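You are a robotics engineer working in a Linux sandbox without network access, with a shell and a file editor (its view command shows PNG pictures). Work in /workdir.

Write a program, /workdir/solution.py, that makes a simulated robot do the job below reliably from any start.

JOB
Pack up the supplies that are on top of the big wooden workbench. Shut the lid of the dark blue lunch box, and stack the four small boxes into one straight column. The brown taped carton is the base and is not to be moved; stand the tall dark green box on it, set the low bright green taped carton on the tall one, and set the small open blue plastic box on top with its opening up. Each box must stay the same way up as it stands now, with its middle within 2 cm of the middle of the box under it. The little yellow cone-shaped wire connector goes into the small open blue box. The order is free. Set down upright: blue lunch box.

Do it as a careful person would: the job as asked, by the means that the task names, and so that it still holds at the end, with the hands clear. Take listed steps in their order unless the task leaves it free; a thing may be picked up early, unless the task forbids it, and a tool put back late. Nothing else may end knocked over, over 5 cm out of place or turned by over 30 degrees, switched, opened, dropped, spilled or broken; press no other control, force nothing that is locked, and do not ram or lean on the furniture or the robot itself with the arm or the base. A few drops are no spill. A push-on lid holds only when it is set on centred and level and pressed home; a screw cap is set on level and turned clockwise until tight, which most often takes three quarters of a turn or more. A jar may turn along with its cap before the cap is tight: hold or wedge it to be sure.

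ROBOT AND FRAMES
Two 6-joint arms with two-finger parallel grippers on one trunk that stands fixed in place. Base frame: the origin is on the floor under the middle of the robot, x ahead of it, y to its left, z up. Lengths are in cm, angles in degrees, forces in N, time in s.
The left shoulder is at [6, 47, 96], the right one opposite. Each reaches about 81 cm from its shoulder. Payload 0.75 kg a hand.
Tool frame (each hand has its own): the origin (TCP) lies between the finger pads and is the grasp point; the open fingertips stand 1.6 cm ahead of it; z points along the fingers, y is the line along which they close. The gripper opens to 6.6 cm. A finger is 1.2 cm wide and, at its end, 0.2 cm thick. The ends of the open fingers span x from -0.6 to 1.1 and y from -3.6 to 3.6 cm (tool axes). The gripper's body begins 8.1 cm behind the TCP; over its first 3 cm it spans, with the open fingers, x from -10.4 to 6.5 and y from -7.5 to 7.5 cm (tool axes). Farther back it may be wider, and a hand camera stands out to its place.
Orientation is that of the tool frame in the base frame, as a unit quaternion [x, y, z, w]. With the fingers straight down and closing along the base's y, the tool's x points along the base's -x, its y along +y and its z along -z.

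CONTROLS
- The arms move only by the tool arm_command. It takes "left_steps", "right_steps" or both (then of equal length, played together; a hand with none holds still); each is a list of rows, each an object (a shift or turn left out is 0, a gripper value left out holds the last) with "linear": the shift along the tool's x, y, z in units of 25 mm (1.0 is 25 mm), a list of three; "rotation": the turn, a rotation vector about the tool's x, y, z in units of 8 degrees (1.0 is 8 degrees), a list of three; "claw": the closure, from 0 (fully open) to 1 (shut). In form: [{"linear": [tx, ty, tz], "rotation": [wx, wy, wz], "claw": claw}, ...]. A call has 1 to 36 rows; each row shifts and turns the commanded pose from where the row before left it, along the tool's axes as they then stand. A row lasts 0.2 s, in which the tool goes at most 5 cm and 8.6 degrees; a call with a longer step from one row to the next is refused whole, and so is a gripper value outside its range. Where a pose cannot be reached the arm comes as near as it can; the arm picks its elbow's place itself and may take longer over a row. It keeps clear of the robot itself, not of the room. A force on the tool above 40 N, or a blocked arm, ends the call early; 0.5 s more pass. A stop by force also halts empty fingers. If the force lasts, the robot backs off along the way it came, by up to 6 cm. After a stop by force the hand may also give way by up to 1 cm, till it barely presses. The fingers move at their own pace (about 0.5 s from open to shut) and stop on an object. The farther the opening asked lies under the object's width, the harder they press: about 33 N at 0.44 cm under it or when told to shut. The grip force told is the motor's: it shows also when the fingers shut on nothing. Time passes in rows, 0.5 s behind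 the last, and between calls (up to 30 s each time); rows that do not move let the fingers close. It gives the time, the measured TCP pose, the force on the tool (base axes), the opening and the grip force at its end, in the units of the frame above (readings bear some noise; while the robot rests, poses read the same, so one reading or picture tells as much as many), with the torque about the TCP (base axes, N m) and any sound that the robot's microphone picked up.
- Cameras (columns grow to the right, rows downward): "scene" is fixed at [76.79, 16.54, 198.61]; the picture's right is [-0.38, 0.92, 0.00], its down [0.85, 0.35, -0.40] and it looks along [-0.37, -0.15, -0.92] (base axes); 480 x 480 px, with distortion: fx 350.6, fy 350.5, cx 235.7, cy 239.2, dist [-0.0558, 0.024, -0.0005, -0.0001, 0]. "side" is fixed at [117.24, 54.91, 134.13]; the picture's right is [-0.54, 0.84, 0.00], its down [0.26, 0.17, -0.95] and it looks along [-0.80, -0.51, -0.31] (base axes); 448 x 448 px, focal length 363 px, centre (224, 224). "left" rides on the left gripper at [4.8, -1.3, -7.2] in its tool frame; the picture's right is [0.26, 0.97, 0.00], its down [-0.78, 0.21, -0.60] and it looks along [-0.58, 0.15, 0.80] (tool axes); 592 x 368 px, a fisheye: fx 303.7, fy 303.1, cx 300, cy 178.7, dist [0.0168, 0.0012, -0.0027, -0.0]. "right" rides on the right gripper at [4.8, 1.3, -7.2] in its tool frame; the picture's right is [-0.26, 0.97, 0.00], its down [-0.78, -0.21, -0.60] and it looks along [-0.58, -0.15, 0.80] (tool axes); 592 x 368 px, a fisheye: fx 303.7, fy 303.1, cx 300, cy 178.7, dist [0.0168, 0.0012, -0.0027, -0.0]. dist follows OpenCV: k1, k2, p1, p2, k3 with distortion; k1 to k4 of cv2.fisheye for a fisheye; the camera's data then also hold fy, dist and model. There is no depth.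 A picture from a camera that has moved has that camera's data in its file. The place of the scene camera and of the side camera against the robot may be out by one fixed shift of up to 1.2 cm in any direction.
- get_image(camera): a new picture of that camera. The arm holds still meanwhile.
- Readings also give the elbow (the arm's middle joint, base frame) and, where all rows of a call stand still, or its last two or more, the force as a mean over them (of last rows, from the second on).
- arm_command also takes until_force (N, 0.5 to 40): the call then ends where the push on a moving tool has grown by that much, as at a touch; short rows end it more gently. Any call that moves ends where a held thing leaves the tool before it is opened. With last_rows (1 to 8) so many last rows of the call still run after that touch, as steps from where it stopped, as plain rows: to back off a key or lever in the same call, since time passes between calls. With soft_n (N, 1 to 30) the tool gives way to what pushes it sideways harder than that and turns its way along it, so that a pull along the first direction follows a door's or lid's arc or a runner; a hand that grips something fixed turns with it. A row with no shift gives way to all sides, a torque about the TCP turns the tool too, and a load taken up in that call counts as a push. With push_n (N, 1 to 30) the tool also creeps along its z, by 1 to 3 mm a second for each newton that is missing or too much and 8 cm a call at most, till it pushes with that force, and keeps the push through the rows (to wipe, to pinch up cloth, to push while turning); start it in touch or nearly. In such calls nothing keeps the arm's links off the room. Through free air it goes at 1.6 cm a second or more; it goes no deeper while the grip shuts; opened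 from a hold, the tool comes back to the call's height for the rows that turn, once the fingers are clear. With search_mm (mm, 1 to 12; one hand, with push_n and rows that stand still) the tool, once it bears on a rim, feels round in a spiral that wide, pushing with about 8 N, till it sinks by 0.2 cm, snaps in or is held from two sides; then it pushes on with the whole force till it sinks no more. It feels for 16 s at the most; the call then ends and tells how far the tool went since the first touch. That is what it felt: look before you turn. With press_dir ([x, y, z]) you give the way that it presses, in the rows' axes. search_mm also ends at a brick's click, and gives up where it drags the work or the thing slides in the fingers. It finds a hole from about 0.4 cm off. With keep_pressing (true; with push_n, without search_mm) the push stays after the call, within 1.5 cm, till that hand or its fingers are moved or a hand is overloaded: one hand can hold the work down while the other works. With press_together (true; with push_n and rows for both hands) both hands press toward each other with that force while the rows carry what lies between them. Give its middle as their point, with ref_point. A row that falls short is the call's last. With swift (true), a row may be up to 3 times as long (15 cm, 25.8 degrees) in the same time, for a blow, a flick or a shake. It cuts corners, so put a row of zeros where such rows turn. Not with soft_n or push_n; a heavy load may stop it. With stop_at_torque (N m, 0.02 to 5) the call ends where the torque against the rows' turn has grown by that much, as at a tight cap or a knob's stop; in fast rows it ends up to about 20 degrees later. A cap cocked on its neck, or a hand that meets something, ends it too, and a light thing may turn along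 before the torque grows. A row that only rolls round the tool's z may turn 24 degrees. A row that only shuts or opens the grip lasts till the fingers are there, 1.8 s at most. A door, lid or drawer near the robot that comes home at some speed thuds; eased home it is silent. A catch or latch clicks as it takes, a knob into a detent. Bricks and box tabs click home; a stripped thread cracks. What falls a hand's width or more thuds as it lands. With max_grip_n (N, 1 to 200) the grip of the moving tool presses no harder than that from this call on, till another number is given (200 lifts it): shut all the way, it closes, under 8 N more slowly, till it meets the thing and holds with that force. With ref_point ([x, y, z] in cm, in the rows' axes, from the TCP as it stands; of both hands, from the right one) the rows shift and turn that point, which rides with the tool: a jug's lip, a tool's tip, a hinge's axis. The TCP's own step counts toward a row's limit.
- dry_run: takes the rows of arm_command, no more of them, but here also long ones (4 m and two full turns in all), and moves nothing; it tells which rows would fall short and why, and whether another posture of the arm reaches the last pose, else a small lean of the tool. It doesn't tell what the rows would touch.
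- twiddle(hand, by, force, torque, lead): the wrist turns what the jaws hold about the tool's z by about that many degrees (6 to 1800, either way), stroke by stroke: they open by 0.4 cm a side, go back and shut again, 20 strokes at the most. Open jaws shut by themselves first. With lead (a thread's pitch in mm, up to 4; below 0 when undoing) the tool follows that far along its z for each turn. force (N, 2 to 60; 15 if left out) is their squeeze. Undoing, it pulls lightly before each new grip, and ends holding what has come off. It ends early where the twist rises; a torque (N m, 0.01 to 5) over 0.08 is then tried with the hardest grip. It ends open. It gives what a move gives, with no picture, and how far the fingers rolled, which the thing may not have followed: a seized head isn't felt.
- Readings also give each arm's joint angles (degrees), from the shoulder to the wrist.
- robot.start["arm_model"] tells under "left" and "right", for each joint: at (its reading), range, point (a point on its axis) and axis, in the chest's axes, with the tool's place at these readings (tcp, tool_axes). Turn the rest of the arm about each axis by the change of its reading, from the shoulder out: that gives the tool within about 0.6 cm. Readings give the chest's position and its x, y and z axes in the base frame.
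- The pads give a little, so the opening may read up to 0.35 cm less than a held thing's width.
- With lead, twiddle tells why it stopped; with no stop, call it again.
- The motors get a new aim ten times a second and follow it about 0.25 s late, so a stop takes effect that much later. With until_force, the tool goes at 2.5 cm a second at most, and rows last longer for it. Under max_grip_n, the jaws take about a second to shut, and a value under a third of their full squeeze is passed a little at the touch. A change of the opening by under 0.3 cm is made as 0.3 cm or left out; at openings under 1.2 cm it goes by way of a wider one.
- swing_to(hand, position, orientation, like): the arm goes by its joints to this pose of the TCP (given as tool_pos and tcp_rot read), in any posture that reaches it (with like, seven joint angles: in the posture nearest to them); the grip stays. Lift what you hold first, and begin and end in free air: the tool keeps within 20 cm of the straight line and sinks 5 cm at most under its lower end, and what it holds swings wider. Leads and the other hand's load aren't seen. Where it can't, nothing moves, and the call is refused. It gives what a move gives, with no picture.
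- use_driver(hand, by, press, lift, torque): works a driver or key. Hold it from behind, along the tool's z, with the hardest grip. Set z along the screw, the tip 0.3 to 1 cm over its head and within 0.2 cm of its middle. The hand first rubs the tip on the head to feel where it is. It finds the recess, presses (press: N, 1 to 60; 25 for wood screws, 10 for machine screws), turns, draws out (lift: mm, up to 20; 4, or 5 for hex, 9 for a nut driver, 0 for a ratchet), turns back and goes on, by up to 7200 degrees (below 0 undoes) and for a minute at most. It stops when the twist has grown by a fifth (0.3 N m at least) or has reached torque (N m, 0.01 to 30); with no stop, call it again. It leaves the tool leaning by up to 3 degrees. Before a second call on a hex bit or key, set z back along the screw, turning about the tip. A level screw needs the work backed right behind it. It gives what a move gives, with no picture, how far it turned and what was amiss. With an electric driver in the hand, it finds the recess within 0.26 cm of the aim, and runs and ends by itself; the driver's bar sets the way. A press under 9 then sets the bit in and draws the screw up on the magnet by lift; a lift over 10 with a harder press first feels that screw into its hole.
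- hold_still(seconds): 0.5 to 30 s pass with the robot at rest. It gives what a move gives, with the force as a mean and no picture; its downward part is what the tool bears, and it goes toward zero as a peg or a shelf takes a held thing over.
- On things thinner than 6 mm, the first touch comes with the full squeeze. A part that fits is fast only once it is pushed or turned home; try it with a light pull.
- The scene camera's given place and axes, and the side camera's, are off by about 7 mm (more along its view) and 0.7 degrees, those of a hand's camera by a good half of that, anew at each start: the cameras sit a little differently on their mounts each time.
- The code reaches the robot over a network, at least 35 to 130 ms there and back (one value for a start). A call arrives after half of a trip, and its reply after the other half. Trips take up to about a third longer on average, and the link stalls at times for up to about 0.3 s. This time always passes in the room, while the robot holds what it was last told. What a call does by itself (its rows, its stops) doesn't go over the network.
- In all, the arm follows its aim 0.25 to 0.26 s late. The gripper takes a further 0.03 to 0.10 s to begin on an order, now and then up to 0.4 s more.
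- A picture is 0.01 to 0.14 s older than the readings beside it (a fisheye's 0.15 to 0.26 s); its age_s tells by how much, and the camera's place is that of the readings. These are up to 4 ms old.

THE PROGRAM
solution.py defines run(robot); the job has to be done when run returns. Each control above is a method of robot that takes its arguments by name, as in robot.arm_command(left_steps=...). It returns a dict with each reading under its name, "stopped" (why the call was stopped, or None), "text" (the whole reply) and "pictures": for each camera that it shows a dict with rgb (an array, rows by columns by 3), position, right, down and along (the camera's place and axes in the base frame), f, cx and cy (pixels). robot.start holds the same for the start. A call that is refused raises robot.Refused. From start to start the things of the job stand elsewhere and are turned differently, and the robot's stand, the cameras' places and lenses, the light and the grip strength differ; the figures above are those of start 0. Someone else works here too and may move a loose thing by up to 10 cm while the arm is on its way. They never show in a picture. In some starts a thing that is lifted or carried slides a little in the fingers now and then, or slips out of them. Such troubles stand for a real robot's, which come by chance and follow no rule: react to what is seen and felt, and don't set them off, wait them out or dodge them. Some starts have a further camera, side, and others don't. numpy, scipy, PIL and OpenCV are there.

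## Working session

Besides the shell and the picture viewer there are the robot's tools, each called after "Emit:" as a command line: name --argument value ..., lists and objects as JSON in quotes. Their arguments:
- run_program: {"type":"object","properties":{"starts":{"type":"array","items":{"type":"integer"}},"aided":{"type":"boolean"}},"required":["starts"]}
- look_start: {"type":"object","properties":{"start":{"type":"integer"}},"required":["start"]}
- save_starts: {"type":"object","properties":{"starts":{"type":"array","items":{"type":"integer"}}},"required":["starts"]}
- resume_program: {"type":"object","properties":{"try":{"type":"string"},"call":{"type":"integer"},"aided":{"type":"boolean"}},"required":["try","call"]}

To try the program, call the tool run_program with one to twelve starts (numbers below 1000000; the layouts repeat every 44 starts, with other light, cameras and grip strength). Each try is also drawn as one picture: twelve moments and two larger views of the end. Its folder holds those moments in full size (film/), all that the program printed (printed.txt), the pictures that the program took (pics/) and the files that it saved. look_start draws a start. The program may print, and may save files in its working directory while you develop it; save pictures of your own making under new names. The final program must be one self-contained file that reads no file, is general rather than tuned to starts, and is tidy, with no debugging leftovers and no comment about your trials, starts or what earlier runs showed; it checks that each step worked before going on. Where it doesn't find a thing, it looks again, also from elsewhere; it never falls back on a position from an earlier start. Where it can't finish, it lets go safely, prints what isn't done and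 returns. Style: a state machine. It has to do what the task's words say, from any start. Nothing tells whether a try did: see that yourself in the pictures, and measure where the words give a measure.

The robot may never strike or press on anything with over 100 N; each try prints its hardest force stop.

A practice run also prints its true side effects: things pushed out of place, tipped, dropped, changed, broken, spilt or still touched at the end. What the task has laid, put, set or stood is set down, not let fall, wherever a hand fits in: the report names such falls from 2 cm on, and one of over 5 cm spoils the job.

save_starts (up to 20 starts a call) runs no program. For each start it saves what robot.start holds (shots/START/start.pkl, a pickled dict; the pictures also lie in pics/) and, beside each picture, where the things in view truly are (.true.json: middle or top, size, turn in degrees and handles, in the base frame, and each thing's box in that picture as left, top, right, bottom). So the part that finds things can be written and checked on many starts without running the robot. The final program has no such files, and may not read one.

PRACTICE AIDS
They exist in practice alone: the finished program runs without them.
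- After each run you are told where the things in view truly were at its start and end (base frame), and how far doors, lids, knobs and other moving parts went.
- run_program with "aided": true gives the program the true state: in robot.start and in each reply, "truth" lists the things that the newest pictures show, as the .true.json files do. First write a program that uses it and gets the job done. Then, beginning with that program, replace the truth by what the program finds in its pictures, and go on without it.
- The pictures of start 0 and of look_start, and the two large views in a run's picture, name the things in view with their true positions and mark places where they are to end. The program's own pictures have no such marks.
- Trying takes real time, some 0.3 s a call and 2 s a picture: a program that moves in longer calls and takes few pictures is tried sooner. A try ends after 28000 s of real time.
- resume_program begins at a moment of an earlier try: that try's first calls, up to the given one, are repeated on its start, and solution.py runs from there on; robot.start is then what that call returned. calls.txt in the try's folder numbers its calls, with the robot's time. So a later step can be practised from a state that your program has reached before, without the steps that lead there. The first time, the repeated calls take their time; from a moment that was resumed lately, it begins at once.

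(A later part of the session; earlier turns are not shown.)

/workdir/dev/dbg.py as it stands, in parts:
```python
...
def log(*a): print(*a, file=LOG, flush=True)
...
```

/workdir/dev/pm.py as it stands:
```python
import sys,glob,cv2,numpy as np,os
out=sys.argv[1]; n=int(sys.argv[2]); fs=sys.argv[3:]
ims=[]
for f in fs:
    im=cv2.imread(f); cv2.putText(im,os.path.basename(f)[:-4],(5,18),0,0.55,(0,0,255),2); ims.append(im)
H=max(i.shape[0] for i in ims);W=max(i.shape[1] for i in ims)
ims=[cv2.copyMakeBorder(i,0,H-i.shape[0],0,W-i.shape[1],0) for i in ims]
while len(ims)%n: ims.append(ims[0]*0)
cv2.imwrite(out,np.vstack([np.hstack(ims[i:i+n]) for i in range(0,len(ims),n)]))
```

```bash
cd /workdir/runs/060_start211; grep -n "" log.txt | sed -n '/== right tall/,/no arm can/p' | grep -v "follow miss\|crept\|survey \(lunch\|brown\|bright\|open\)" | cut -c1-170 | grep -v "swing_to" | head -90
```

```text
210:== right tall dark green box pitch 12 [-0.   0.   3.5] gate 8.0 (array([ 62.36,  -5.35, 103.5 ]), 50) brown carton
211:  #107 t192 r 2 [ 30.71 -51.41 122.08] q [-11 -26  86   1 100  -1] F [ 5  1 10] w 6.59 0.0   
212:  #108 t196 r 18 [ 53.79 -27.87 111.28] q [ 27  16  62 -14  79  35] F [-6 -4  0] w 6.59 0.0   
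215:  #111 t199 r 2 [ 54.86 -18.79 106.72] q [ 36  26  56 -17  75  44] F [-16 -12  -6] w 6.59 0.0   
217:  #112 pic right
219:    fit [ 8.5  6.  15. ] #112 f0.91 s1.00 o0.90 x2.0 pose [ 67.98 -19.77  97.5 ] yaw0.5 lean0.0 cam [-0.95  1.2   0.12 -0.94  0.22 -0.14]
220:    sight right tall dark green box OK err [ 0.55 -0.31 -0.23 -0.64  0.93 -5.86  0.03  0.15  0.65] rel [-13.51   1.32  10.28] 
221:  #113 t201 r 2 [ 54.88 -18.75 106.74] q [ 36  26  56 -17  75  44] F [-14 -12  -5] w 6.59 0.0   
225:  #117 t210 r 28 [ 59.12 -21.04 101.76] q [  38   22   99 -108   40  130] F [0 2 5] w 6.59 0.0   
227:  #118 pic right
229:    fit [ 8.5  6.  15. ] #118 f1.00 s0.62 o0.97 x2.2 pose [ 67.99 -19.77  97.5 ] yaw0.9 lean0.0 cam [-0.53 -0.26 -1.49 -0.32  2.25  0.21]
230:    sight right tall dark green box OK err [ 0.2   0.07  0.67  0.4  -0.3  -6.33 -0.36  0.15  0.61] rel [-9.6  -0.88  4.15] 
231:  #119 t213 r 7 [ 60.89 -20.06 102.59] q [  37   25   94 -109   38  128] F [-14  -7   2] w 6.59 0.1   
233:  #120 t215 r 7 [ 60.91 -20.05 102.64] q [  37   25   94 -109   38  128] F [ 5  2 -6] w 6.59 0.0   
235:  #121 t216 r 5 [ 60.83 -20.1  102.97] q [  37   24   94 -110   38  128] F [13  9 -5] w 6.59 0.1   
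237:  #122 pic right
239:    fit [ 8.5  6.  15. ] #122 f1.00 s0.57 o0.97 x0.5 pose [ 67.99 -19.77  97.5 ] yaw1.2 lean0.0 cam [-0.01 -0.01 -0.08 -0.1  -0.1  -0.18]
240:    sight right tall dark green box OK err [ 0.17  0.08  0.66  0.39 -0.11 -6.39 -0.41  0.22  0.5 ] rel [-7.87  0.08  5.26] 
241:  #123 t221 r 17 [ 68.65 -20.37 101.39] q [  32   37   75 -105   32  121] F [-17 -10   3] w 6.59 0.0   
243:  #124 t223 r 5 [ 68.72 -20.16 101.13] q [  32   37   75 -105   31  121] F [-15 -10   3] w 6.59 0.1   
245:  #125 t226 r 2 [ 68.5  -19.49 101.13] q [  32   37   75 -106   31  121] F [-10  -8   4] w 0.0 23.9 {'max_grip_n': 25}  
246:  #126 t227 r 2 [ 68.53 -19.45 101.16] q [  32   37   75 -106   31  122] F [-7 -4  4] w 6.59 0.1   
247:  #127 t232 r 19 [ 59.72 -19.6  103.22] q [  38   23   96 -111   38  130] F [15 10 -4] w 6.59 0.0   
249:!!!! the fingers missed the tall dark green box
250:===== RECOVER cpu 42
251:  #128 t240 r 36 [ 33.31 -52.41 120.85] q [ -6 -23  87  -7  95   9] F [ 3  1 -8] w 6.59 0.1   
252:  #129 t241 r 5 [ 30.99 -51.51 121.85] q [-10 -25  85   0 100   0] F [ 3  1 -7] w 6.59 0.0   
254:===== SURVEY cpu 42
255:  #130 pic scene
258:    survey tall dark green box (array([ 76.29, -19.46,  97.5 ]), 53) 
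261:    missing []
262:===== PLAN cpu 47
263:===== ALIGN cpu 47
264:  #131 t247 l 2 [ 30.94  51.16 122.3 ] q [-10 -25  84   0 100   0] F [2 1 1] w 6.59 0.1   
265:  #132 t251 l 17 [ 37.06  16.42 112.78] q [44 -5 89  1 65 -1] F [1 0 7] w 6.59 0.1   
267:  #133 pic left
269:    fit [9. 5. 4.] #133 f0.80 s1.00 o0.95 x1.7 pose [49.28  3.76 92.  ] yaw0.9 lean0.0 cam [ 0.39  1.18  0.37 -2.41  2.53  0.39]
270:    sight left bright green carton OK err [ 0.06 -0.1  -0.11 -3.09  0.32 -0.81  1.11  1.78  0.24] rel [-11.59  14.06  21.14] 
271:  #134 t257 l 17 [ 30.88  51.84 122.  ] q [-11 -26  85   0 100  -1] F [  1  -1 -10] w 6.59 0.1   
273:  #135 t258 r 2 [ 30.84 -51.49 122.16] q [-10 -26  85   0 100   0] F [ 4  0 -1] w 6.59 0.1   
274:  #136 t262 r 18 [ 37.26 -10.98 113.29] q [49  3 78  0 67 -1] F [ -8 -11  -8] w 6.59 0.0   
276:  #137 pic right
278:    fit [9. 5. 4.] #137 f0.77 s1.00 o0.82 x2.4 pose [49.28  3.77 92.  ] yaw-0.0 lean0.0 cam [ 0.31 -0.99  0.93 -1.77 -2.81  4.75]
279:    sight right bright green carton OK err [ 0.26 -0.25 -0.32 -0.41  0.06 -5.39  0.39 -1.03  0.51] rel [-11.77 -15.74  22.2 ] 
280:  #138 t270 r 18 [ 30.93 -51.2  122.13] q [ -9 -25  85   0 101   1] F [10  1 12] w 6.59 0.0   
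282:===== PLAN cpu 52
283:===== PICK cpu 71
284:== right tall dark green box pitch 12 [-2.23  0.    3.5 ] gate 5.7 (array([ 62.36,  -5.35, 103.5 ]), 65) brown carton
285:  #139 t290 r 2 [ 30.74 -51.24 122.09] q [-10 -26  85   0 101   1] F [ 5 -1  2] w 6.59 0.0   
286:  #140 t294 r 18 [ 60.75 -29.25 109.01] q [18 22 61 -1 63  6] F [-18  -7  -6] w 6.59 0.0   
289:  #143 t297 r 2 [ 63.14 -23.58 104.84] q [22 30 57  0 57  7] F [-19  -9  -5] w 6.59 0.1   
291:  #144 pic right
293:    fit [ 8.5  6.  15. ] #144 f0.72 s1.00 o0.95 x3.3 pose [ 76.28 -19.45  97.5 ] yaw50.8 lean0.0 cam [ 0.65 -0.3  -0.01 -0.96  0.88  2.93]
294:    sight right tall dark green box OK err [ 0.44 -0.23 -0.29  1.    1.2  -8.68  1.58 -1.76  0.77] rel [-11.79   6.07   8.33] 
295:  #145 t298 r 2 [ 63.17 -23.55 104.87] q [22 30 57  0 57  7] F [-16  -8  -3] w 6.59 0.2   
296:  #146 t306 r 31 [ 68.91 -25.04 101.16] q [  8  38  73  93  42 -98] F [-3 -1  4] w 6.59 0.0   
298:  #147 pic right
300:    fit [ 8.5  6.  15. ] #147 f0.89 s0.69 o0.93 x2.7 pose [ 76.27 -19.45  97.5 ] yaw50.4 lean0.0 cam [-0.03 -0.33 -1.71 -0.44  2.85 -1.01]
301:    sight right tall dark green box OK err [ 0.78  0.38  0.75  0.21 -0.14 -7.    1.63 -2.13  0.83] rel [-9.28  0.33  3.53] 
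302:  #148 t308 r 7 [ 70.06 -24.22 102.41] q [  9  39  70  94  40 -99] F [-19  -4   2] w 6.59 0.1   
304:  #149 t310 r 5 [ 70.09 -23.97 102.43] q [  9  39  69  94  40 -98] F [-21  -3   1] w 6.59 0.1   
306:  #150 t312 r 7 [ 70.05 -24.11 101.93] q [  9  39  69  94  40 -99] F [18  2 -5] w 6.59 0.2   
308:  #151 pic right
310:    fit [ 8.5  6.  15. ] #151 f0.88 s0.62 o1.00 x1.0 pose [ 76.27 -19.44  97.5 ] yaw49.8 lean0.0 cam [-0.02 -0.01 -0.08  0.25 -0.    0.61]
311:    sight right tall dark green box OK err [ 0.89  0.42  0.66  0.22  0.41 -6.93  1.76 -2.39  0.67] rel [-7.83 -0.    4.21] 
312:  #152 t314 r 6 [ 69.98 -24.16 102.23] q [   9   38   70   95   39 -100] F [23  2 -4] w 6.59 0.0   
314:  #153 t316 r 5 [ 70.02 -23.96 102.45] q [   9   38   70   95   38 -100] F [10  0 -6] w 6.59 0.0   
316:  #154 t318 r 8 [ 70.02 -23.96 102.44] q [   9   38   70   95   38 -100] F [-8  0  2] w 6.59 0.1   
318:  #155 pic right
320:    fit [ 8.5  6.  15. ] #155 f0.89 s0.60 o1.00 x0.5 pose [ 76.28 -19.44  97.5 ] yaw49.5 lean0.0 cam [-0.04  0.02  0.02  0.09 -0.09  0.28]
321:    sight right tall dark green box OK err [ 0.92  0.42  0.6   0.23  0.68 -6.96  1.78 -2.47  0.61] rel [-7.77  0.14  4.73] 
322:  #156 t322 r 9 [ 71.92 -22.44 102.12] q [ 11  43  63  92  36 -95] F [-21  -7   2] w 6.59 0.1   
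326:  #160 t325 r 2 [ 73.92 -20.5  101.53] q [ 13  49  53  86  34 -88] F [-20  -9   2] w 6.59 0.0   
330:  #163 t328 r 2 [ 73.78 -20.15 101.31] q [ 13  49  52  86  34 -88] F [-20  -7   2] w 6.59 0.1   
332:  #164 t331 r 2 [ 73.48 -19.4  101.29] q [ 13  49  52  86  34 -87] F [-5  0  4] w 0.0 19.9 {'max_grip_n': 25}  
333:  #165 t332 r 2 [ 73.36 -19.1  101.28] q [ 14  49  52  86  34 -87] F [1 0 2] w 6.59 0.1   
336:  #168 t335 r 2 [ 73.1  -19.91 101.25] q [ 13  48  54  88  35 -89] F [26  7 -5] w 6.59 0.0   
341:  #172 t340 r 11 [ 69.44 -24.35 102.62] q [  9  37  72  94  40 -99] F [22  5 -4] w 6.59 0.0   
343:!!!! the fingers missed the tall dark green box
344:===== RECOVER cpu 74
345:  #173 t344 r 12 [ 65.6  -28.84 104.79] q [   4   27   84   95   44 -103] F [19  3 -4] w 6.59 0.0   
347:  #174 t351 r 34 [ 31.11 -51.36 122.04] q [-10 -25  85   0 100   0] F [8 0 8] w 6.59 0.1   
349:===== SURVEY cpu 74
350:  #175 pic scene
353:    survey tall dark green box (array([ 78.68, -14.33,  97.5 ]), -99) 
356:    missing []
357:===== PLAN cpu 85
358:===== ALIGN cpu 85
359:  #176 t363 l 2 [ 30.45  51.8  122.58] q [-11 -26  85   0 100  -1] F [0 0 0] w 6.59 0.1   
360:  #177 t368 l 22 [ 32.84  15.2  110.03] q [ 57 -12 104 -19  52  31] F [1 0 6] w 6.59 0.2   
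```

```bash
cd /workdir/runs/060_start211; grep -n "fit \[" log.txt | head -12 | cut -c1-170; ls fit*.jpg | tr '\n' ' '; cd ../060_start212; echo; grep -n "" log.txt | sed -n '/== right tall/,/fingers missed/p' | grep -v "follow miss\|crept\|survey \(lunch\|brown\|bright\|open\)" | cut -c1-170 | grep -v "swing_to" | head -40; grep -n "fit \[" log.txt | head -6 | cut -c1-170; cd /workdir/dev; python3 pm.py m1.png 2 ../runs/060_start211/fit122.jpg ../runs/060_start211/fit155.jpg
```

```text
24:    fit [2.6  6.59 2.8 ] #10 f1.00 s1.00 o0.99 x3.6 pose [0. 0. 0.] yaw0.0 lean0.0 cam [ 0.76 -0.43 -0.73  0.22  0.12 -0.38]
26:    fit [9. 5. 4.] #10 f0.80 s1.00 o0.96 x1.6 pose [49.29  3.77 92.  ] yaw1.5 lean0.0 cam [ 0.26  1.04  0.36 -2.36  2.64  1.  ]
34:    fit [2.6  6.59 2.8 ] #14 f0.60 s1.00 o0.91 x4.1 pose [0. 0. 0.] yaw0.0 lean0.0 cam [-0.48  0.27  0.29 -0.23 -0.07  1.08]
36:    fit [9. 5. 4.] #14 f0.77 s1.00 o0.82 x2.7 pose [49.29  3.77 92.  ] yaw0.5 lean0.0 cam [ 0.52 -1.08  0.9  -1.69 -2.66  5.31]
79:    fit [2.4 1.5 2.4] #29 f0.96 s1.00 o0.95 x0.7 pose [58.18  5.82 91.2 ] yaw59.2 lean0.0 cam [ 0.56  0.22 -0.    0.19 -0.58  0.22]
86:    fit [2.4 1.5 2.4] #32 f0.98 s1.00 o0.98 x0.6 pose [58.17  5.81 91.2 ] yaw59.3 lean0.0 cam [ 0.23  0.24  0.01  0.07 -0.3   0.06]
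96:    fit [2.4 1.5 2.4] #36 f0.98 s1.00 o1.00 x0.4 pose [58.16  5.82 91.2 ] yaw59.3 lean0.0 cam [ 0.05 -0.02 -0.03  0.23 -0.1  -0.18]
102:    fit [2.4 1.5 2.4] #38 f0.98 s1.00 o0.97 x0.3 pose [58.16  5.82 91.2 ] yaw59.3 lean0.0 cam [ 0.02 -0.02  0.03  0.19 -0.12 -0.18]
133:    fit [9.5 5.7 7. ] #62 f0.97 s0.80 o0.97 x1.8 pose [66.69 31.24 93.5 ] yaw0.8 lean0.0 cam [-0.77  0.16 -0.45 -0.89  1.29 -0.64]
146:    fit [9.5 5.7 7. ] #69 f0.97 s0.73 o0.99 x0.1 pose [66.69 31.24 93.5 ] yaw0.8 lean0.0 cam [-0.01  0.03 -0.01  0.07  0.05  0.02]
156:    fit [9.5 5.7 7. ] #74 f0.98 s0.67 o1.00 x1.1 pose [66.66 31.24 93.5 ] yaw0.8 lean0.0 cam [ 0.09  0.01 -0.04  0.04  0.43 -0.09]
190:    fit [9.5 5.7 7. ] #100 f0.95 s1.00 o0.99 x0.9 pose [66.67 31.25 93.5 ] yaw0.5 lean0.0 cam [-0.16 -0.12  0.12 -0.07 -0.4   0.15]
fit010.jpg fit014.jpg fit029.jpg fit032.jpg fit036.jpg fit038.jpg fit062.jpg fit069.jpg fit074.jpg fit100.jpg fit112.jpg fit118.jpg fit122.jpg fit133.jpg fit137.jpg fit144.jpg fit147.jpg fit151.jpg fit155.jpg fit178.jpg fit182.jpg fit187.jpg fit191.jpg fit196.jpg fit200.jpg fit205.jpg fit209.jpg fit214.jpg fit218.jpg 
367:== right tall dark green box pitch 16 [-1.12  0.    3.5 ] gate 6.9 (array([ 57.32,   0.75, 103.5 ]), 52) brown carton
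368:  #155 t404 r 2 [ 30.57 -51.23 122.01] q [-10 -26  86   0 100   0] F [1 0 1] w 6.57 0.2   
369:  #156 t410 r 23 [ 49.8  -10.91 106.52] q [ 48  21  69 -29  61  42] F [-11 -15  -5] w 6.57 0.0   
371:  #157 pic right
373:    fit [ 8.5  6.  15. ] #157 f0.98 s1.00 o0.94 x1.0 pose [ 61.25 -10.14  97.5 ] yaw-0.3 lean0.0 cam [ 0.34  0.23 -0.46 -0.59  0.17  0.51]
374:    sight right tall dark green box OK err [-0.07  0.2   0.3   3.91  0.82  1.48 -0.34 -1.48 -0.24] rel [-12.74  -1.92   7.75] 
375:  #158 t412 r 2 [ 49.8  -10.84 106.56] q [ 48  21  69 -29  61  42] F [ -9 -11  -3] w 6.57 0.0   
376:  #159 t417 r 23 [ 52.69  -7.82 104.8 ] q [ 55  27  83 -90  51 103] F [1 3 4] w 6.57 0.1   
378:  #160 pic right
380:    fit [ 8.5  6.  15. ] #160 f1.00 s0.62 o0.98 x1.9 pose [ 61.22 -10.15  97.5 ] yaw0.3 lean0.0 cam [ 0.7  -0.06 -0.45 -0.6  -0.13 -0.69]
381:    sight right tall dark green box OK err [-0.38  0.26  0.17  3.97  1.38  0.93  0.12 -1.13 -0.74] rel [-8.44  0.14  5.26] 
382:  #161 t421 r 8 [ 53.31  -8.06 104.9 ] q [ 54  27  83 -90  49 103] F [ 1  2 -8] w 6.57 0.1   
384:  #162 pic right
386:    fit [ 8.5  6.  15. ] #162 f1.00 s0.60 o0.97 x0.6 pose [ 61.22 -10.15  97.5 ] yaw0.6 lean0.0 cam [ 0.01 -0.   -0.03  0.14 -0.19 -0.45]
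387:    sight right tall dark green box OK err [-0.41  0.25  0.07  3.95  1.79  1.11  0.09 -0.99 -0.89] rel [-7.81 -0.04  5.35] 
388:  #163 t425 r 14 [ 59.57  -7.7  103.05] q [ 48  36  71 -88  42  98] F [-16 -13   2] w 6.59 0.6   
390:  #164 t427 r 5 [ 59.87  -7.92 103.09] q [ 48  36  71 -89  43  98] F [-15 -15   1] w 6.59 0.7   
392:  #165 t428 r 2 [ 60.14  -8.3  103.08] q [ 47  36  71 -89  43  98] F [-6 -5  2] w 0.0 18.9 {'max_grip_n': 25}  
393:  #166 t430 r 2 [ 60.21  -8.39 103.02] q [ 47  36  71 -89  43  98] F [-6 -4  1] w 6.6 0.0   
394:  #167 t434 r 15 [ 52.52  -8.29 105.25] q [ 54  26  85 -90  50 103] F [14 16 -3] w 6.6 0.2   
396:!!!! the fingers missed the tall dark green box
22:    fit [2.6 6.6 2.8] #8 f0.74 s1.00 o0.99 x2.7 pose [0. 0. 0.] yaw0.0 lean0.0 cam [ 0.4   0.27 -0.67  0.01  0.03 -0.4 ]
24:    fit [9.5 5.7 7. ] #8 f0.98 s1.00 o1.00 x1.0 pose [61.58 37.76 93.5 ] yaw-0.8 lean0.0 cam [-0.05 -0.12  0.49 -1.45 -1.14  1.7 ]
36:    fit [ 8.5  6.  15. ] #15 f0.87 s1.00 o0.99 x2.2 pose [ 61.25 -10.14  97.5 ] yaw0.2 lean0.0 cam [-1.48 -1.06 -0.02  3.24  3.69  0.29]
88:    fit [2.4 1.5 2.4] #38 f0.99 s1.00 o1.00 x0.3 pose [56.58 32.21 91.2 ] yaw-59.9 lean0.0 cam [ 0.18  0.04 -0.06  0.32 -0.2   0.  ]
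99:    fit [2.4 1.5 2.4] #45 f0.00 s1.00 o0.00 x0.0 pose [56.58 32.21 91.2 ] yaw-59.9 lean0.0 cam [-0. -0. -0. -0.  0. -0.]
100:    fit [2.4 1.5 2.4] #45 f0.00 s0.98 o0.00 x0.0 pose [56.58 32.21 91.2 ] yaw-59.9 lean0.0 cam [-0. -0. -0. -0.  0. -0.]
```

View /workdir/dev/m1.png

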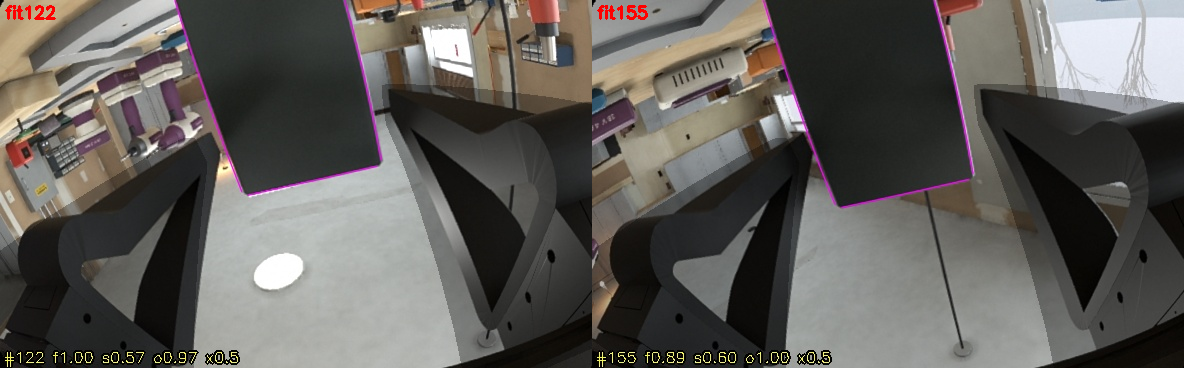

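```bash
cd /workdir/dev; grep -n "fit \[2.6" ../runs/060_start212/log.txt | cut -c1-150; grep -n -A22 "^def fingertips" parts/20_shapes.py; sed -n '/^class Fit/,$p' parts/30_view.py; ls ../runs/060_start211/pics | head -8
```

```text
22:    fit [2.6 6.6 2.8] #8 f0.74 s1.00 o0.99 x2.7 pose [0. 0. 0.] yaw0.0 lean0.0 cam [ 0.4   0.27 -0.67  0.01  0.03 -0.4 ]
485:    fit [2.6 6.6 2.8] #194 f0.69 s1.00 o0.95 x3.3 pose [0. 0. 0.] yaw0.0 lean0.0 cam [ 1.09  0.24 -0.21  0.02  0.15  0.1 ]
120:def fingertips(opening):
121-    """The outline of the fingers' ends as the hand's own camera sees it, in the tool frame."""
122-    shape = Shape((2.6, opening, 2.8))
123-    for side in (-1, 1):
124-        corners = (np.array([(1.39, 1.31, -1.2), (0.81, 0.16, 1.6), (0.81, 0, 1.6), (-0.17, 0, 1.6),
125-                             (-1.18, 0.28, -1.2)]) + Y * opening / 2) * [1, side, 1]
126-        shape.add_patches(corners.mean(0)[None], X - Z, 1.0, Paint.FINGER)
127-        for a, b in corners[[(0, 1), (2, 3), (3, 4)], :]:
128-            shape.edges.append(Edge((a + b) / 2, (b - a) / 2, (X - Z,), Paint.FINGER,
129-                                    corners.mean(0) - (a + b) / 2))
130-    return shape
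131-
132-
133-LUNCH_BOX_SIZE = np.array([13.9, 21.1, 4.3])
134-LID_THICKNESS, LID_OPEN = 2.4, 105
135-HINGE = np.array([-7.1, 0.0, 2.25])
136-
137-
138-def lid_pose(angle):
139-    """The lid's frame in the lunch box's: its origin is the middle of the lid's underside."""
140-    return pose_of(HINGE, turn(1, -angle)) @ pose_of(-HINGE * X)
141-
142-
class Fit:
    """The pose of a shape that best explains a view.

    Both the shape and the camera may be off from where they are thought to be. `doubt` holds the
    standard deviations of the shape's shift and turn along its own axes; `camera_doubt` is the
    square root of the covariance of the camera's shift and turn about `pivot`.
    """

    def __init__(self, view, shape, guess, doubt, camera_doubt=np.zeros((6, 0)), pivot=np.zeros(3),
                 blocks=(), balls=()):
        self.view, self.shape, self.guess, self.pivot = view, shape, guess, pivot
        self.camera_guess, self.blocks, self.balls = view.pose, blocks, balls
        own_doubt = np.kron(np.eye(2), guess[:3, :3]) * doubt
        self.doubt = block_diag(own_doubt[:, np.array(doubt) > 0], camera_doubt)
        self.state = np.zeros(self.doubt.shape[1])
        self.covariance = np.eye(len(self.state))
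        self.area = self.fill = self.shown = self.outline = self.edges = 0.0

    def poses(self, states):
        """The shape's and the camera's poses for states counted in standard deviations."""
        values = states @ self.doubt.T
        return (twist(values[..., :6], self.guess[:3, 3]) @ self.guess,
                twist(values[..., 6:], self.pivot) @ self.camera_guess)

    def relative(self, states):
        pose, camera = self.poses(states)
        return inverse(camera) @ pose

    @property
    def pose(self):
        return self.poses(self.state)[0]

    @property
    def camera(self):
        return self.poses(self.state)[1]

    def unhidden(self, points):
        pose, camera = self.poses(self.state)
        return ~hidden_behind(camera[:3, 3], carry(pose, points), self.blocks, self.balls)

    def patches_in_sight(self, most):
        eye = inverse(self.relative(self.state))[:3, 3]
        rays = eye - self.shape.points
        facing = (rays * self.shape.normals).sum(-1) > -0.15 * norm(rays)
        chosen = np.flatnonzero(facing & self.unhidden(self.shape.points))
        return np.sort(RANDOM.permutation(chosen)[:most])

    def search(self, rounds=12, tries=300, bar=0.5):
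        """Random search for the pose whose patches cover the most colour that matches above a bar."""
        spread = np.eye(len(self.state)) * 1.3
        for step in range(rounds):
            chosen = self.patches_in_sight(400 if step < rounds - 3 else 1000)
            if len(chosen) < 10:
                break
            states = self.state + RANDOM.normal(size=(tries * (1 if step else 4), len(spread))) @ spread
            matching, area = self.view.cover(self.shape, self.relative(states), chosen)
            score = (matching - bar * area) / (area.max() + 1) - 0.001 * (states ** 2).sum(-1)
            best = states[np.argsort(score)[-tries // 10:]]
            offsets = best - self.state
            spread = np.linalg.cholesky(0.7 * offsets.T @ offsets / len(best) * (0.6 if step else 0.4)
                                        + 0.35 * spread.T @ spread).T
            self.state = best[-tries // 20:].mean(0)
        return self.judge()

    def judge(self):
        """fill: how much of what shows has the right colour; shown: how much of the shape shows."""
        relative = self.relative(self.state)
        points = carry(relative, self.shape.points)
        facing = np.maximum(-(self.shape.normals @ relative[:3, :3].T * points).sum(-1), 0)
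        whole = (facing / norm(points) ** 3 * self.shape.areas).sum() * self.view.focal.prod()
        chosen = self.patches_in_sight(None)
        self.area = self.fill = self.shown = 0.0
        if len(chosen):
            matching, area = self.view.cover(self.shape, relative[None], chosen)
            self.area, self.fill, self.shown = area[0], matching[0] / (area[0] + 1), area[0] / (whole + 1)
        return self

    def is_grey(self):
        """Whether the fill is mostly owed to the allowance for gloss, which grey metal passes for."""
        matt = copy.copy(self)
        matt.shape = copy.copy(self.shape)
        matt.shape.paints = np.where(self.shape.paints == Paint.GLOSSY_DARK, Paint.DARK, self.shape.paints)
        return matt.judge().fill < 0.55 * self.fill

    def edge_samples(self):
        """Points on the edges in sight, their directions, a point on the painted side of each,
        the paint, and whether it is a crease between two faces in sight."""
        eye = inverse(self.relative(self.state))[:3, 3]
        rows = []
        for edge in self.shape.edges:
            middle, along = edge.middle, edge.half / norm(edge.half)
            ray = (eye - middle) / norm(eye - middle)
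            seen = [ray @ face for face in edge.faces]
            crease = len(seen) == 2 and min(seen) > 0.04
            if max(seen) < 0.04 or (crease and edge.radius):
                continue
            if crease:
                middle = middle + edge.crease_shift
            elif edge.radius:
                aside = np.cross(along, ray) / norm(np.cross(along, ray))
                middle = middle + edge.radius * (edge.inward - aside * np.sign(aside @ edge.inward))
            count = int(np.clip(norm(edge.half) * self.view.focal[0] / norm(eye - middle) / 1.5, 3, 30))
            for point in middle + np.outer(cells(1.85, 1.85 / count), edge.half):
                rows.append((point, along, edge.inward, edge.paint, crease))
        if not rows:
            return None
        columns = [np.array(column) for column in zip(*rows)]
        pixels = self.view.pixels(carry(self.relative(self.state), columns[0]))
        keep = self.unhidden(columns[0]) & (self.view.sample(self.view.open, pixels[None])[0] > 0.99)
        return [column[keep] for column in columns] if keep.sum() > 8 else None

    def find_edges(self, samples, reach):
        """Across each sample: the outward normal, where the picture's edge lies, and its weight."""
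        points, along, inside, paints, creases = samples
        view, relative = self.view, self.relative(self.state)
        here, ahead, within = (view.pixels(carry(relative, points + step * 0.05))
                               for step in (0, along, inside))
        tangent = (ahead - here) / (norm(ahead - here)[:, None] + 1e-9)
        normal = tangent[:, ::-1] * [1, -1]
        normal *= np.where(((within - here) * normal).sum(-1) > 0, -1, 1)[:, None]
        offsets = np.arange(-reach, reach + 0.1, 0.5)
        line = here[:, None] + offsets[:, None] * normal[:, None]
        normals, tangents = normal[:, None], tangent[:, None]
        step = sum(view.sample(view.opponent, line + normals + side * tangents)
                   - view.sample(view.opponent, line - normals + side * tangents)
                   for side in (-1.5, 0, 1.5)) / 3
        strength = norm(step)
        painted = np.zeros_like(strength)
        for paint in np.unique(paints):
            mine = paints == paint
            inner, outer = (view.sample(view.matches[paint], (line + side * normals)[mine])
                            for side in (-2, 2.5))
            painted[mine] = np.where(creases[mine, None], (inner + outer) / 3, inner * (1 - 0.6 * outer))
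        clear = np.minimum(*(view.sample(view.open, line + side * normals) for side in (-2, 2))) > 0.99
        peak = (strength >= np.roll(strength, 1, 1)) & (strength >= np.roll(strength, -1, 1))
        worth = strength / (strength + 12) * ramp(strength, 3, 7) * (0.1 + painted) * peak * clear
        worth[:, [0, -1]] = 0
        best = np.clip((worth * np.exp(-(offsets / reach) ** 2)).argmax(1), 1, len(offsets) - 2)
        before, top, after = (strength[np.arange(len(best)), best + i] for i in (-1, 0, 1))
        fine = np.clip(0.25 * (after - before) / (2 * top - before - after + 1e-6), -0.5, 0.5)
        found = here + (offsets[best] + fine)[:, None] * normal
        return normal, found, worth[np.arange(len(best)), best]

    def polish(self, reaches=(8, 6, 4, 3, 2, 2)):
        """Gauss-Newton steps that lay the shape's edges on the picture's."""
        size = len(self.state)
        for reach in reaches:
            samples = self.edge_samples()
            if samples is None:
                self.outline = self.edges = 0.0
                break
            normal, found, worth = self.find_edges(samples, reach)
            for _ in range(3):
                states = self.state + np.r_[np.zeros((1, size)), 0.01 * np.eye(size)]
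                misses = ((self.view.pixels(carry(self.relative(states), samples[0])) - found)
                          * normal).sum(-1)
                slopes, miss = (misses[1:] - misses[0]) / 0.01, misses[0]
                weights = worth / (1 + (miss / (0.3 * reach)) ** 2) ** 2
                self.covariance = np.linalg.inv((slopes * weights) @ slopes.T + np.eye(size))
                self.state = self.state - self.covariance @ (slopes @ (weights * miss) + self.state)
            met, outer = (np.abs(miss) < 1.2) & (worth > 0.12), ~samples[4]
            self.outline, self.edges = met[outer].sum() / max(outer.sum(), 1), met.mean()
        return self.judge()

    def sketch(self):
        """A quick fit, for things that show small."""
        fits = [copy.copy(self).search(8, 120, bar).polish((3, 2, 2)) for bar in (0.5, 0.7)]
        return max(*fits, copy.copy(self).polish((4, 3, 2, 2)), key=Fit.merit)

    def solve(self):
        """The best fit from the guess, from searches, and from random steps off the best so far."""
        best = copy.copy(self).polish((10, 10, 8, 6, 4, 3, 2, 2))
        for attempt in range(24):
            fit, reach = copy.copy(self), (8, 14, 18)[attempt % 3]
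            if attempt < 6:
                fit.search(bar=(0.5, 0.85)[attempt % 2])
            else:
                fit.state = best.state * RANDOM.uniform(0.5, 1) + RANDOM.normal(size=len(fit.state)) * 0.7
            best = max(best, fit.polish((reach, reach, 8, 6, 4, 3, 2, 2)), key=Fit.merit)
            if best.edges > 0.9 - 0.01 * attempt and best.fill > 0.6:
                break
        return best

    def merit(self):
        """For choosing among fits from the same guess."""
        return self.edges * (1 + self.fill) - 0.005 * self.state @ self.state


000_left.json
000_left.png
000_right.json
000_right.png
000_scene.json
000_scene.png
000_side.json
000_side.png
```

```bash
cd /workdir/dev; ls ../runs/060_start212/pics | grep "right.png" | tr '\n' ' '; python3 - <<'E'
import cv2,numpy as np
ims=[]
for f in ['../runs/060_start211/fit014.jpg','../runs/060_start212/fit015.jpg']:
    im=cv2.imread(f); ims.append(cv2.resize(im[60:260,130:480],None,fx=1.8,fy=1.8,interpolation=cv2.INTER_CUBIC))
cv2.imwrite('m1.png',np.hstack(ims))
E
sed -n '/^class View/,/^class Fit/p' parts/30_view.py | head -120; cat parts/15_paint.py
```

```text
000_right.png 019_right.png 081_right.png 166_right.png 190_right.png 193_right.png 196_right.png 211_right.png 220_right.png 230_right.png 243_right.png 255_right.png class View:
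    """One picture, with its camera and how well each pixel matches each paint."""

    def __init__(self, picture, camera=None):
        self.camera, self.pose = camera, camera_pose(picture)
        self.focal = np.array([picture["f"], picture.get("fy", picture["f"])])
        self.centre = np.array([picture["cx"], picture["cy"]])
        self.fisheye = picture.get("model") == "fisheye"
        self.distortion = np.array(picture.get("dist", np.zeros(5)), float)
        self.rgb = np.asarray(picture["rgb"], np.float32)
        self.opponent = cv2.GaussianBlur(self.rgb, (0, 0), 0.6) @ np.float32(
            [[0.33, 2.0, 0.0], [0.34, -2.0, 1.3], [0.33, 0.0, -1.3]])
        self.matches = self.match_paints()
        self.open = np.ones(self.rgb.shape[:2], np.float32)

    def match_paints(self):
        """Colours are taken as log ratios, with the bare wood in the picture as the reference."""
        logs = np.log(cv2.GaussianBlur(self.rgb, (0, 0), 1.0 if self.fisheye else 0.6) + 4)
        red, blue, light = logs[..., 0] - logs[..., 1], logs[..., 2] - logs[..., 1], logs[..., 1]
        tint, level = WOOD_TINT, 5.0
        for reach in (0.09, 0.05, 0.04):
            wood = (np.abs(red - tint[0]) < reach) & (np.abs(blue - tint[1]) < reach + 0.02)
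            wood &= light > 4.6
            if wood.mean() > 0.03:
                tint, level = np.median([red[wood], blue[wood]], axis=1), np.median(light[wood])
        red, blue, light = red + WOOD_TINT[0] - tint[0], blue + WOOD_TINT[1] - tint[1], light - level
        grey = ramp(np.hypot(red - 0.03, blue + 0.04), 0.15, 0.09)
        match = np.zeros((len(Paint),) + red.shape, np.float32)
        match[Paint.BLUE] = (ramp(red, -0.08, -0.2) * ramp(blue, -0.02, 0.1)
                             * ramp(red + 0.8 * blue, 0.04, -0.04))
        match[Paint.NAVY] = (ramp(blue, 0.08, 0.2) * ramp(red, 0.0, -0.05)
                             * ramp(red + 0.8 * blue, -0.04, 0.04))
        match[Paint.GREEN] = ramp(red, 0.0, -0.14) * ramp(blue, -0.1, -0.18)
        match[Paint.DARK] = (ramp(light, -0.15, -0.45) * ramp(red, 0.03, -0.06) * ramp(red, -0.3, -0.2)
                             * ramp(blue, 0.12, 0.04) * ramp(blue, -0.26, -0.18))
        match[Paint.YELLOW] = ramp(blue, -0.48, -0.62) * ramp(red, 0.32, 0.24) * ramp(red, -0.05, 0.03)
        match[Paint.BROWN] = (ramp(red, 0.12, 0.18) * ramp(red, 0.36, 0.3)
                              * ramp(blue, -0.2, -0.28) * ramp(blue, -0.56, -0.46))
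        match[Paint.TAPE] = np.maximum(
            ramp(blue - red * 0.5, -0.42, -0.52) * ramp(red, 0.02, 0.1) * ramp(red, 0.32, 0.26),
            0.5 * ramp(light, 0.15, 0.3))
        match[Paint.GREEN_SIDE] = np.maximum(match[Paint.GREEN], 0.7 * grey)
        match[Paint.BROWN_SIDE] = np.maximum(match[Paint.BROWN], 0.7 * grey)
        cool = ramp(red, 0.02, -0.03) * ramp(red, -0.22, -0.15) * ramp(np.abs(blue + 0.04), 0.14, 0.08)
        teal = ramp(red, -0.04, -0.1) * ramp(red, -0.35, -0.28) * ramp(np.abs(blue), 0.16, 0.1)
        match[Paint.GLOSSY_DARK] = np.max([match[Paint.DARK], 0.8 * cool * ramp(light, 0.6, -0.1),
                                           0.8 * teal * ramp(light, 0.15, -0.15), 0.55 * grey,
                                           0.55 * ramp(light, -0.3, -0.55) * ramp(blue, 0.12, 0.04)], axis=0)
        glare = (ramp(light, -0.3, -0.05) * ramp(blue, -0.07, -0.02) * ramp(red, 0.01, -0.03)
                 * ramp(red, -0.3, -0.2) * (0.65 + 0.3 * ramp(blue - red, 0.04, 0.16)))
        match[Paint.GLOSSY_BLUE] = np.maximum(match[Paint.BLUE], glare)
        match[Paint.FINGER] = ramp(self.opponent[..., 0], 95, 70)
        return match

    def pixels(self, points):
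        """Where points given in the camera's frame show."""
        k = self.distortion
        if self.fisheye:
            radius = norm(points[..., :2])[..., None] + 1e-9
            angle = np.arctan2(radius, points[..., 2:])
            square = angle * angle
            bent = angle * (1 + square * (k[0] + square * (k[1] + square * (k[2] + square * k[3]))))
            flat = points[..., :2] * np.where(angle < 1.6, bent, angle) / radius
        else:
            flat = points[..., :2] / np.maximum(points[..., 2:], 1e-3)
            square = (flat * flat).sum(-1, keepdims=True)
            skew = k[[3, 2]] * square + 2 * flat * (flat @ k[[3, 2]])[..., None]
            flat = flat * (1 + square * (k[0] + square * (k[1] + square * k[4]))) + skew
        return flat * self.focal + self.centre

    @staticmethod
    def sample(image, pixels):
        """The image's values at rows of pixels; zero outside it."""
        pixels = np.clip(pixels, -9, 9999).astype(np.float32)
        return cv2.remap(image, pixels[..., 0], pixels[..., 1], cv2.INTER_LINEAR)

    def cover(self, shape, relative, chosen):
        """Per pose of the shape in the camera's frame: the area of its patches that matches
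        their paint, and the area of them that shows at all (both in pixels)."""
        points = carry(relative, shape.points[chosen])
        normals = shape.normals[chosen] @ np.swapaxes(relative[..., :3, :3], -1, -2)
        facing = np.maximum(-(normals * points).sum(-1), 0) / norm(points) ** 3
        pixels = self.pixels(points)
        areas = facing * shape.areas[chosen] * self.focal.prod() * self.sample(self.open, pixels)
        matching = np.zeros(len(relative))
        for paint in np.unique(shape.paints[chosen]):
            mine = shape.paints[chosen] == paint
            matching += (self.sample(self.matches[paint], pixels[:, mine]) * areas[:, mine]).sum(-1)
        return matching, areas.sum(-1)


def hidden_behind(eye, points, blocks, balls):
    """Which points are hidden from the eye by blocks (pose, size) or balls (x, y, z, radius)."""
    hidden = np.zeros(len(points), bool)
    for pose, size in blocks:
        origin = carry(inverse(pose), eye[None])
        rays = carry(inverse(pose), points) - origin + 1e-9
        ends = (np.multiply.outer([-0.5, 0.5], size)[:, None] - origin) / rays
        enter, leave = ends.min(0).max(-1), ends.max(0).min(-1)
        hidden |= (enter < leave) & (leave > 0) & (enter < 0.995)
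    if len(balls):
        rays, middles = points - eye, balls[:, :3] - eye
        nearest = np.clip(rays @ middles.T / norm(rays)[:, None] ** 2, 0, 1)
        hidden |= (norm(nearest[..., None] * rays[:, None] - middles) < balls[:, 3]).any(-1)
    return hidden


class Fit:
class Paint(IntEnum):
    BLUE = 0
    NAVY = 1
    GREEN = 2
    DARK = 3
    YELLOW = 4
    BROWN = 5
    TAPE = 6
    GREEN_SIDE = 7
    BROWN_SIDE = 8
    GLOSSY_DARK = 9
    GLOSSY_BLUE = 10
    FINGER = 11
```

View /workdir/dev/m1.png

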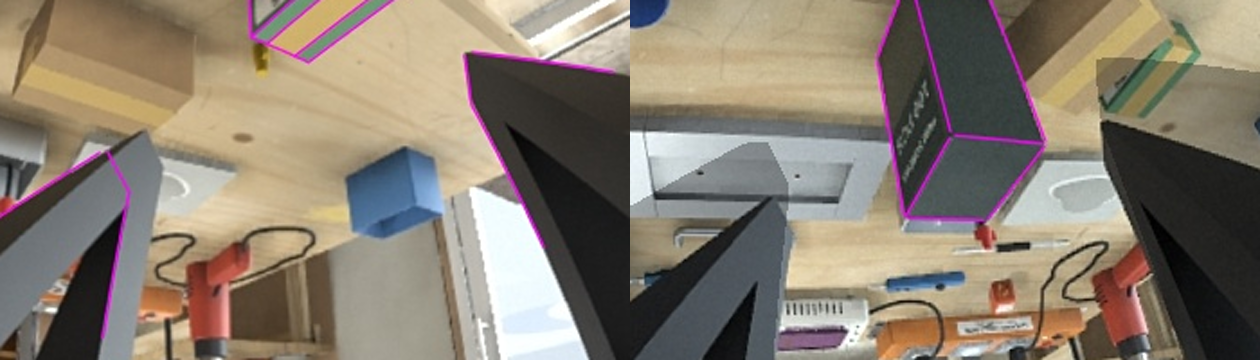

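```bash
cd /workdir/dev; cat ../runs/060_start212/pics/019_right.json | tr -d ' \n' | cut -c1-600; echo; cat > q1.py <<'E'
# dataset of open-hand pictures with the given mount, from the debug runs
from vis import *
import re,os
from PIL import Image
out=[]
for d in sorted(glob.glob('/workdir/runs/0[4-6]*_start*')):
    if not os.path.exists(d+'/log.txt'): continue
    w={}; seq={'left':[],'right':[]}
    for l in open(d+'/log.txt'):
        m=re.match(r'  #(\d+) t\d+ ([lr]) .* w ([\d.]+) ',l)
        if m: w[m[2]]=float(m[3])
        m=re.match(r'  #(\d+) pic (left|right)',l)
        if m: seq[m[2]].append(w.get(m[2][0],6.6))
    for side in seq:
        fs=sorted(glob.glob(f'{d}/pics/*_{side}.png'))[1:]
        if len(fs)!=len(seq[side]): continue
        fs=[(f,o) for f,o in zip(fs,seq[side]) if o>6.4][:5]
        if len(fs)>=3: out.append((d[14:],side,fs))
pickle.dump(out,open('calset.pkl','wb')); print(len(out),out[0],out[-1][0])
E
python3 q1.py; grep -h "fit \[2.6" ../runs/0[4-6]*/log.txt | sed 's/.*cam \[//;s/\]//' | python3 -c "
import sys,numpy as np
a=np.array([l.split() for l in sys.stdin],float); print(len(a),a.mean(0).round(2),a.std(0).round(2),np.abs(a).max(0))"; grep -h "fit \[2.6" ../runs/0[4-6]*/log.txt | grep -o " o[01]\.[0-9]*" | sort | uniq -c | tr '\n' ' '
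```

```text
{"position":[38.25,-23.41,122.22],"right":[-0.3435,0.9329,0.1082],"down":[0.4661,0.0693,0.8819],"along":[0.8153,0.3534,-0.4587],"f":303.7,"cx":300.0,"cy":178.7,"fy":303.1,"dist":[0.0168,0.0012,-0.0027,-0.0],"model":"fisheye","age_s":0.236}

103 ('050_start13', 'left', [('/workdir/runs/050_start13/pics/023_left.png', 6.6), ('/workdir/runs/050_start13/pics/068_left.png', 6.6), ('/workdir/runs/050_start13/pics/118_left.png', 6.57), ('/workdir/runs/050_start13/pics/119_left.png', 6.57)]) 060_start216
121 [-0.09 -0.    0.09 -0.03  0.03  0.1 ] [0.4  0.26 0.46 0.19 0.12 0.44] [1.09 0.63 1.17 0.62 0.31 1.48]
      5  o0.90      13  o0.91       3  o0.92       1  o0.93       2  o0.94       3  o0.95      10  o0.96       8  o0.97      18  o0.98      28  o0.99      30  o1.00 
```

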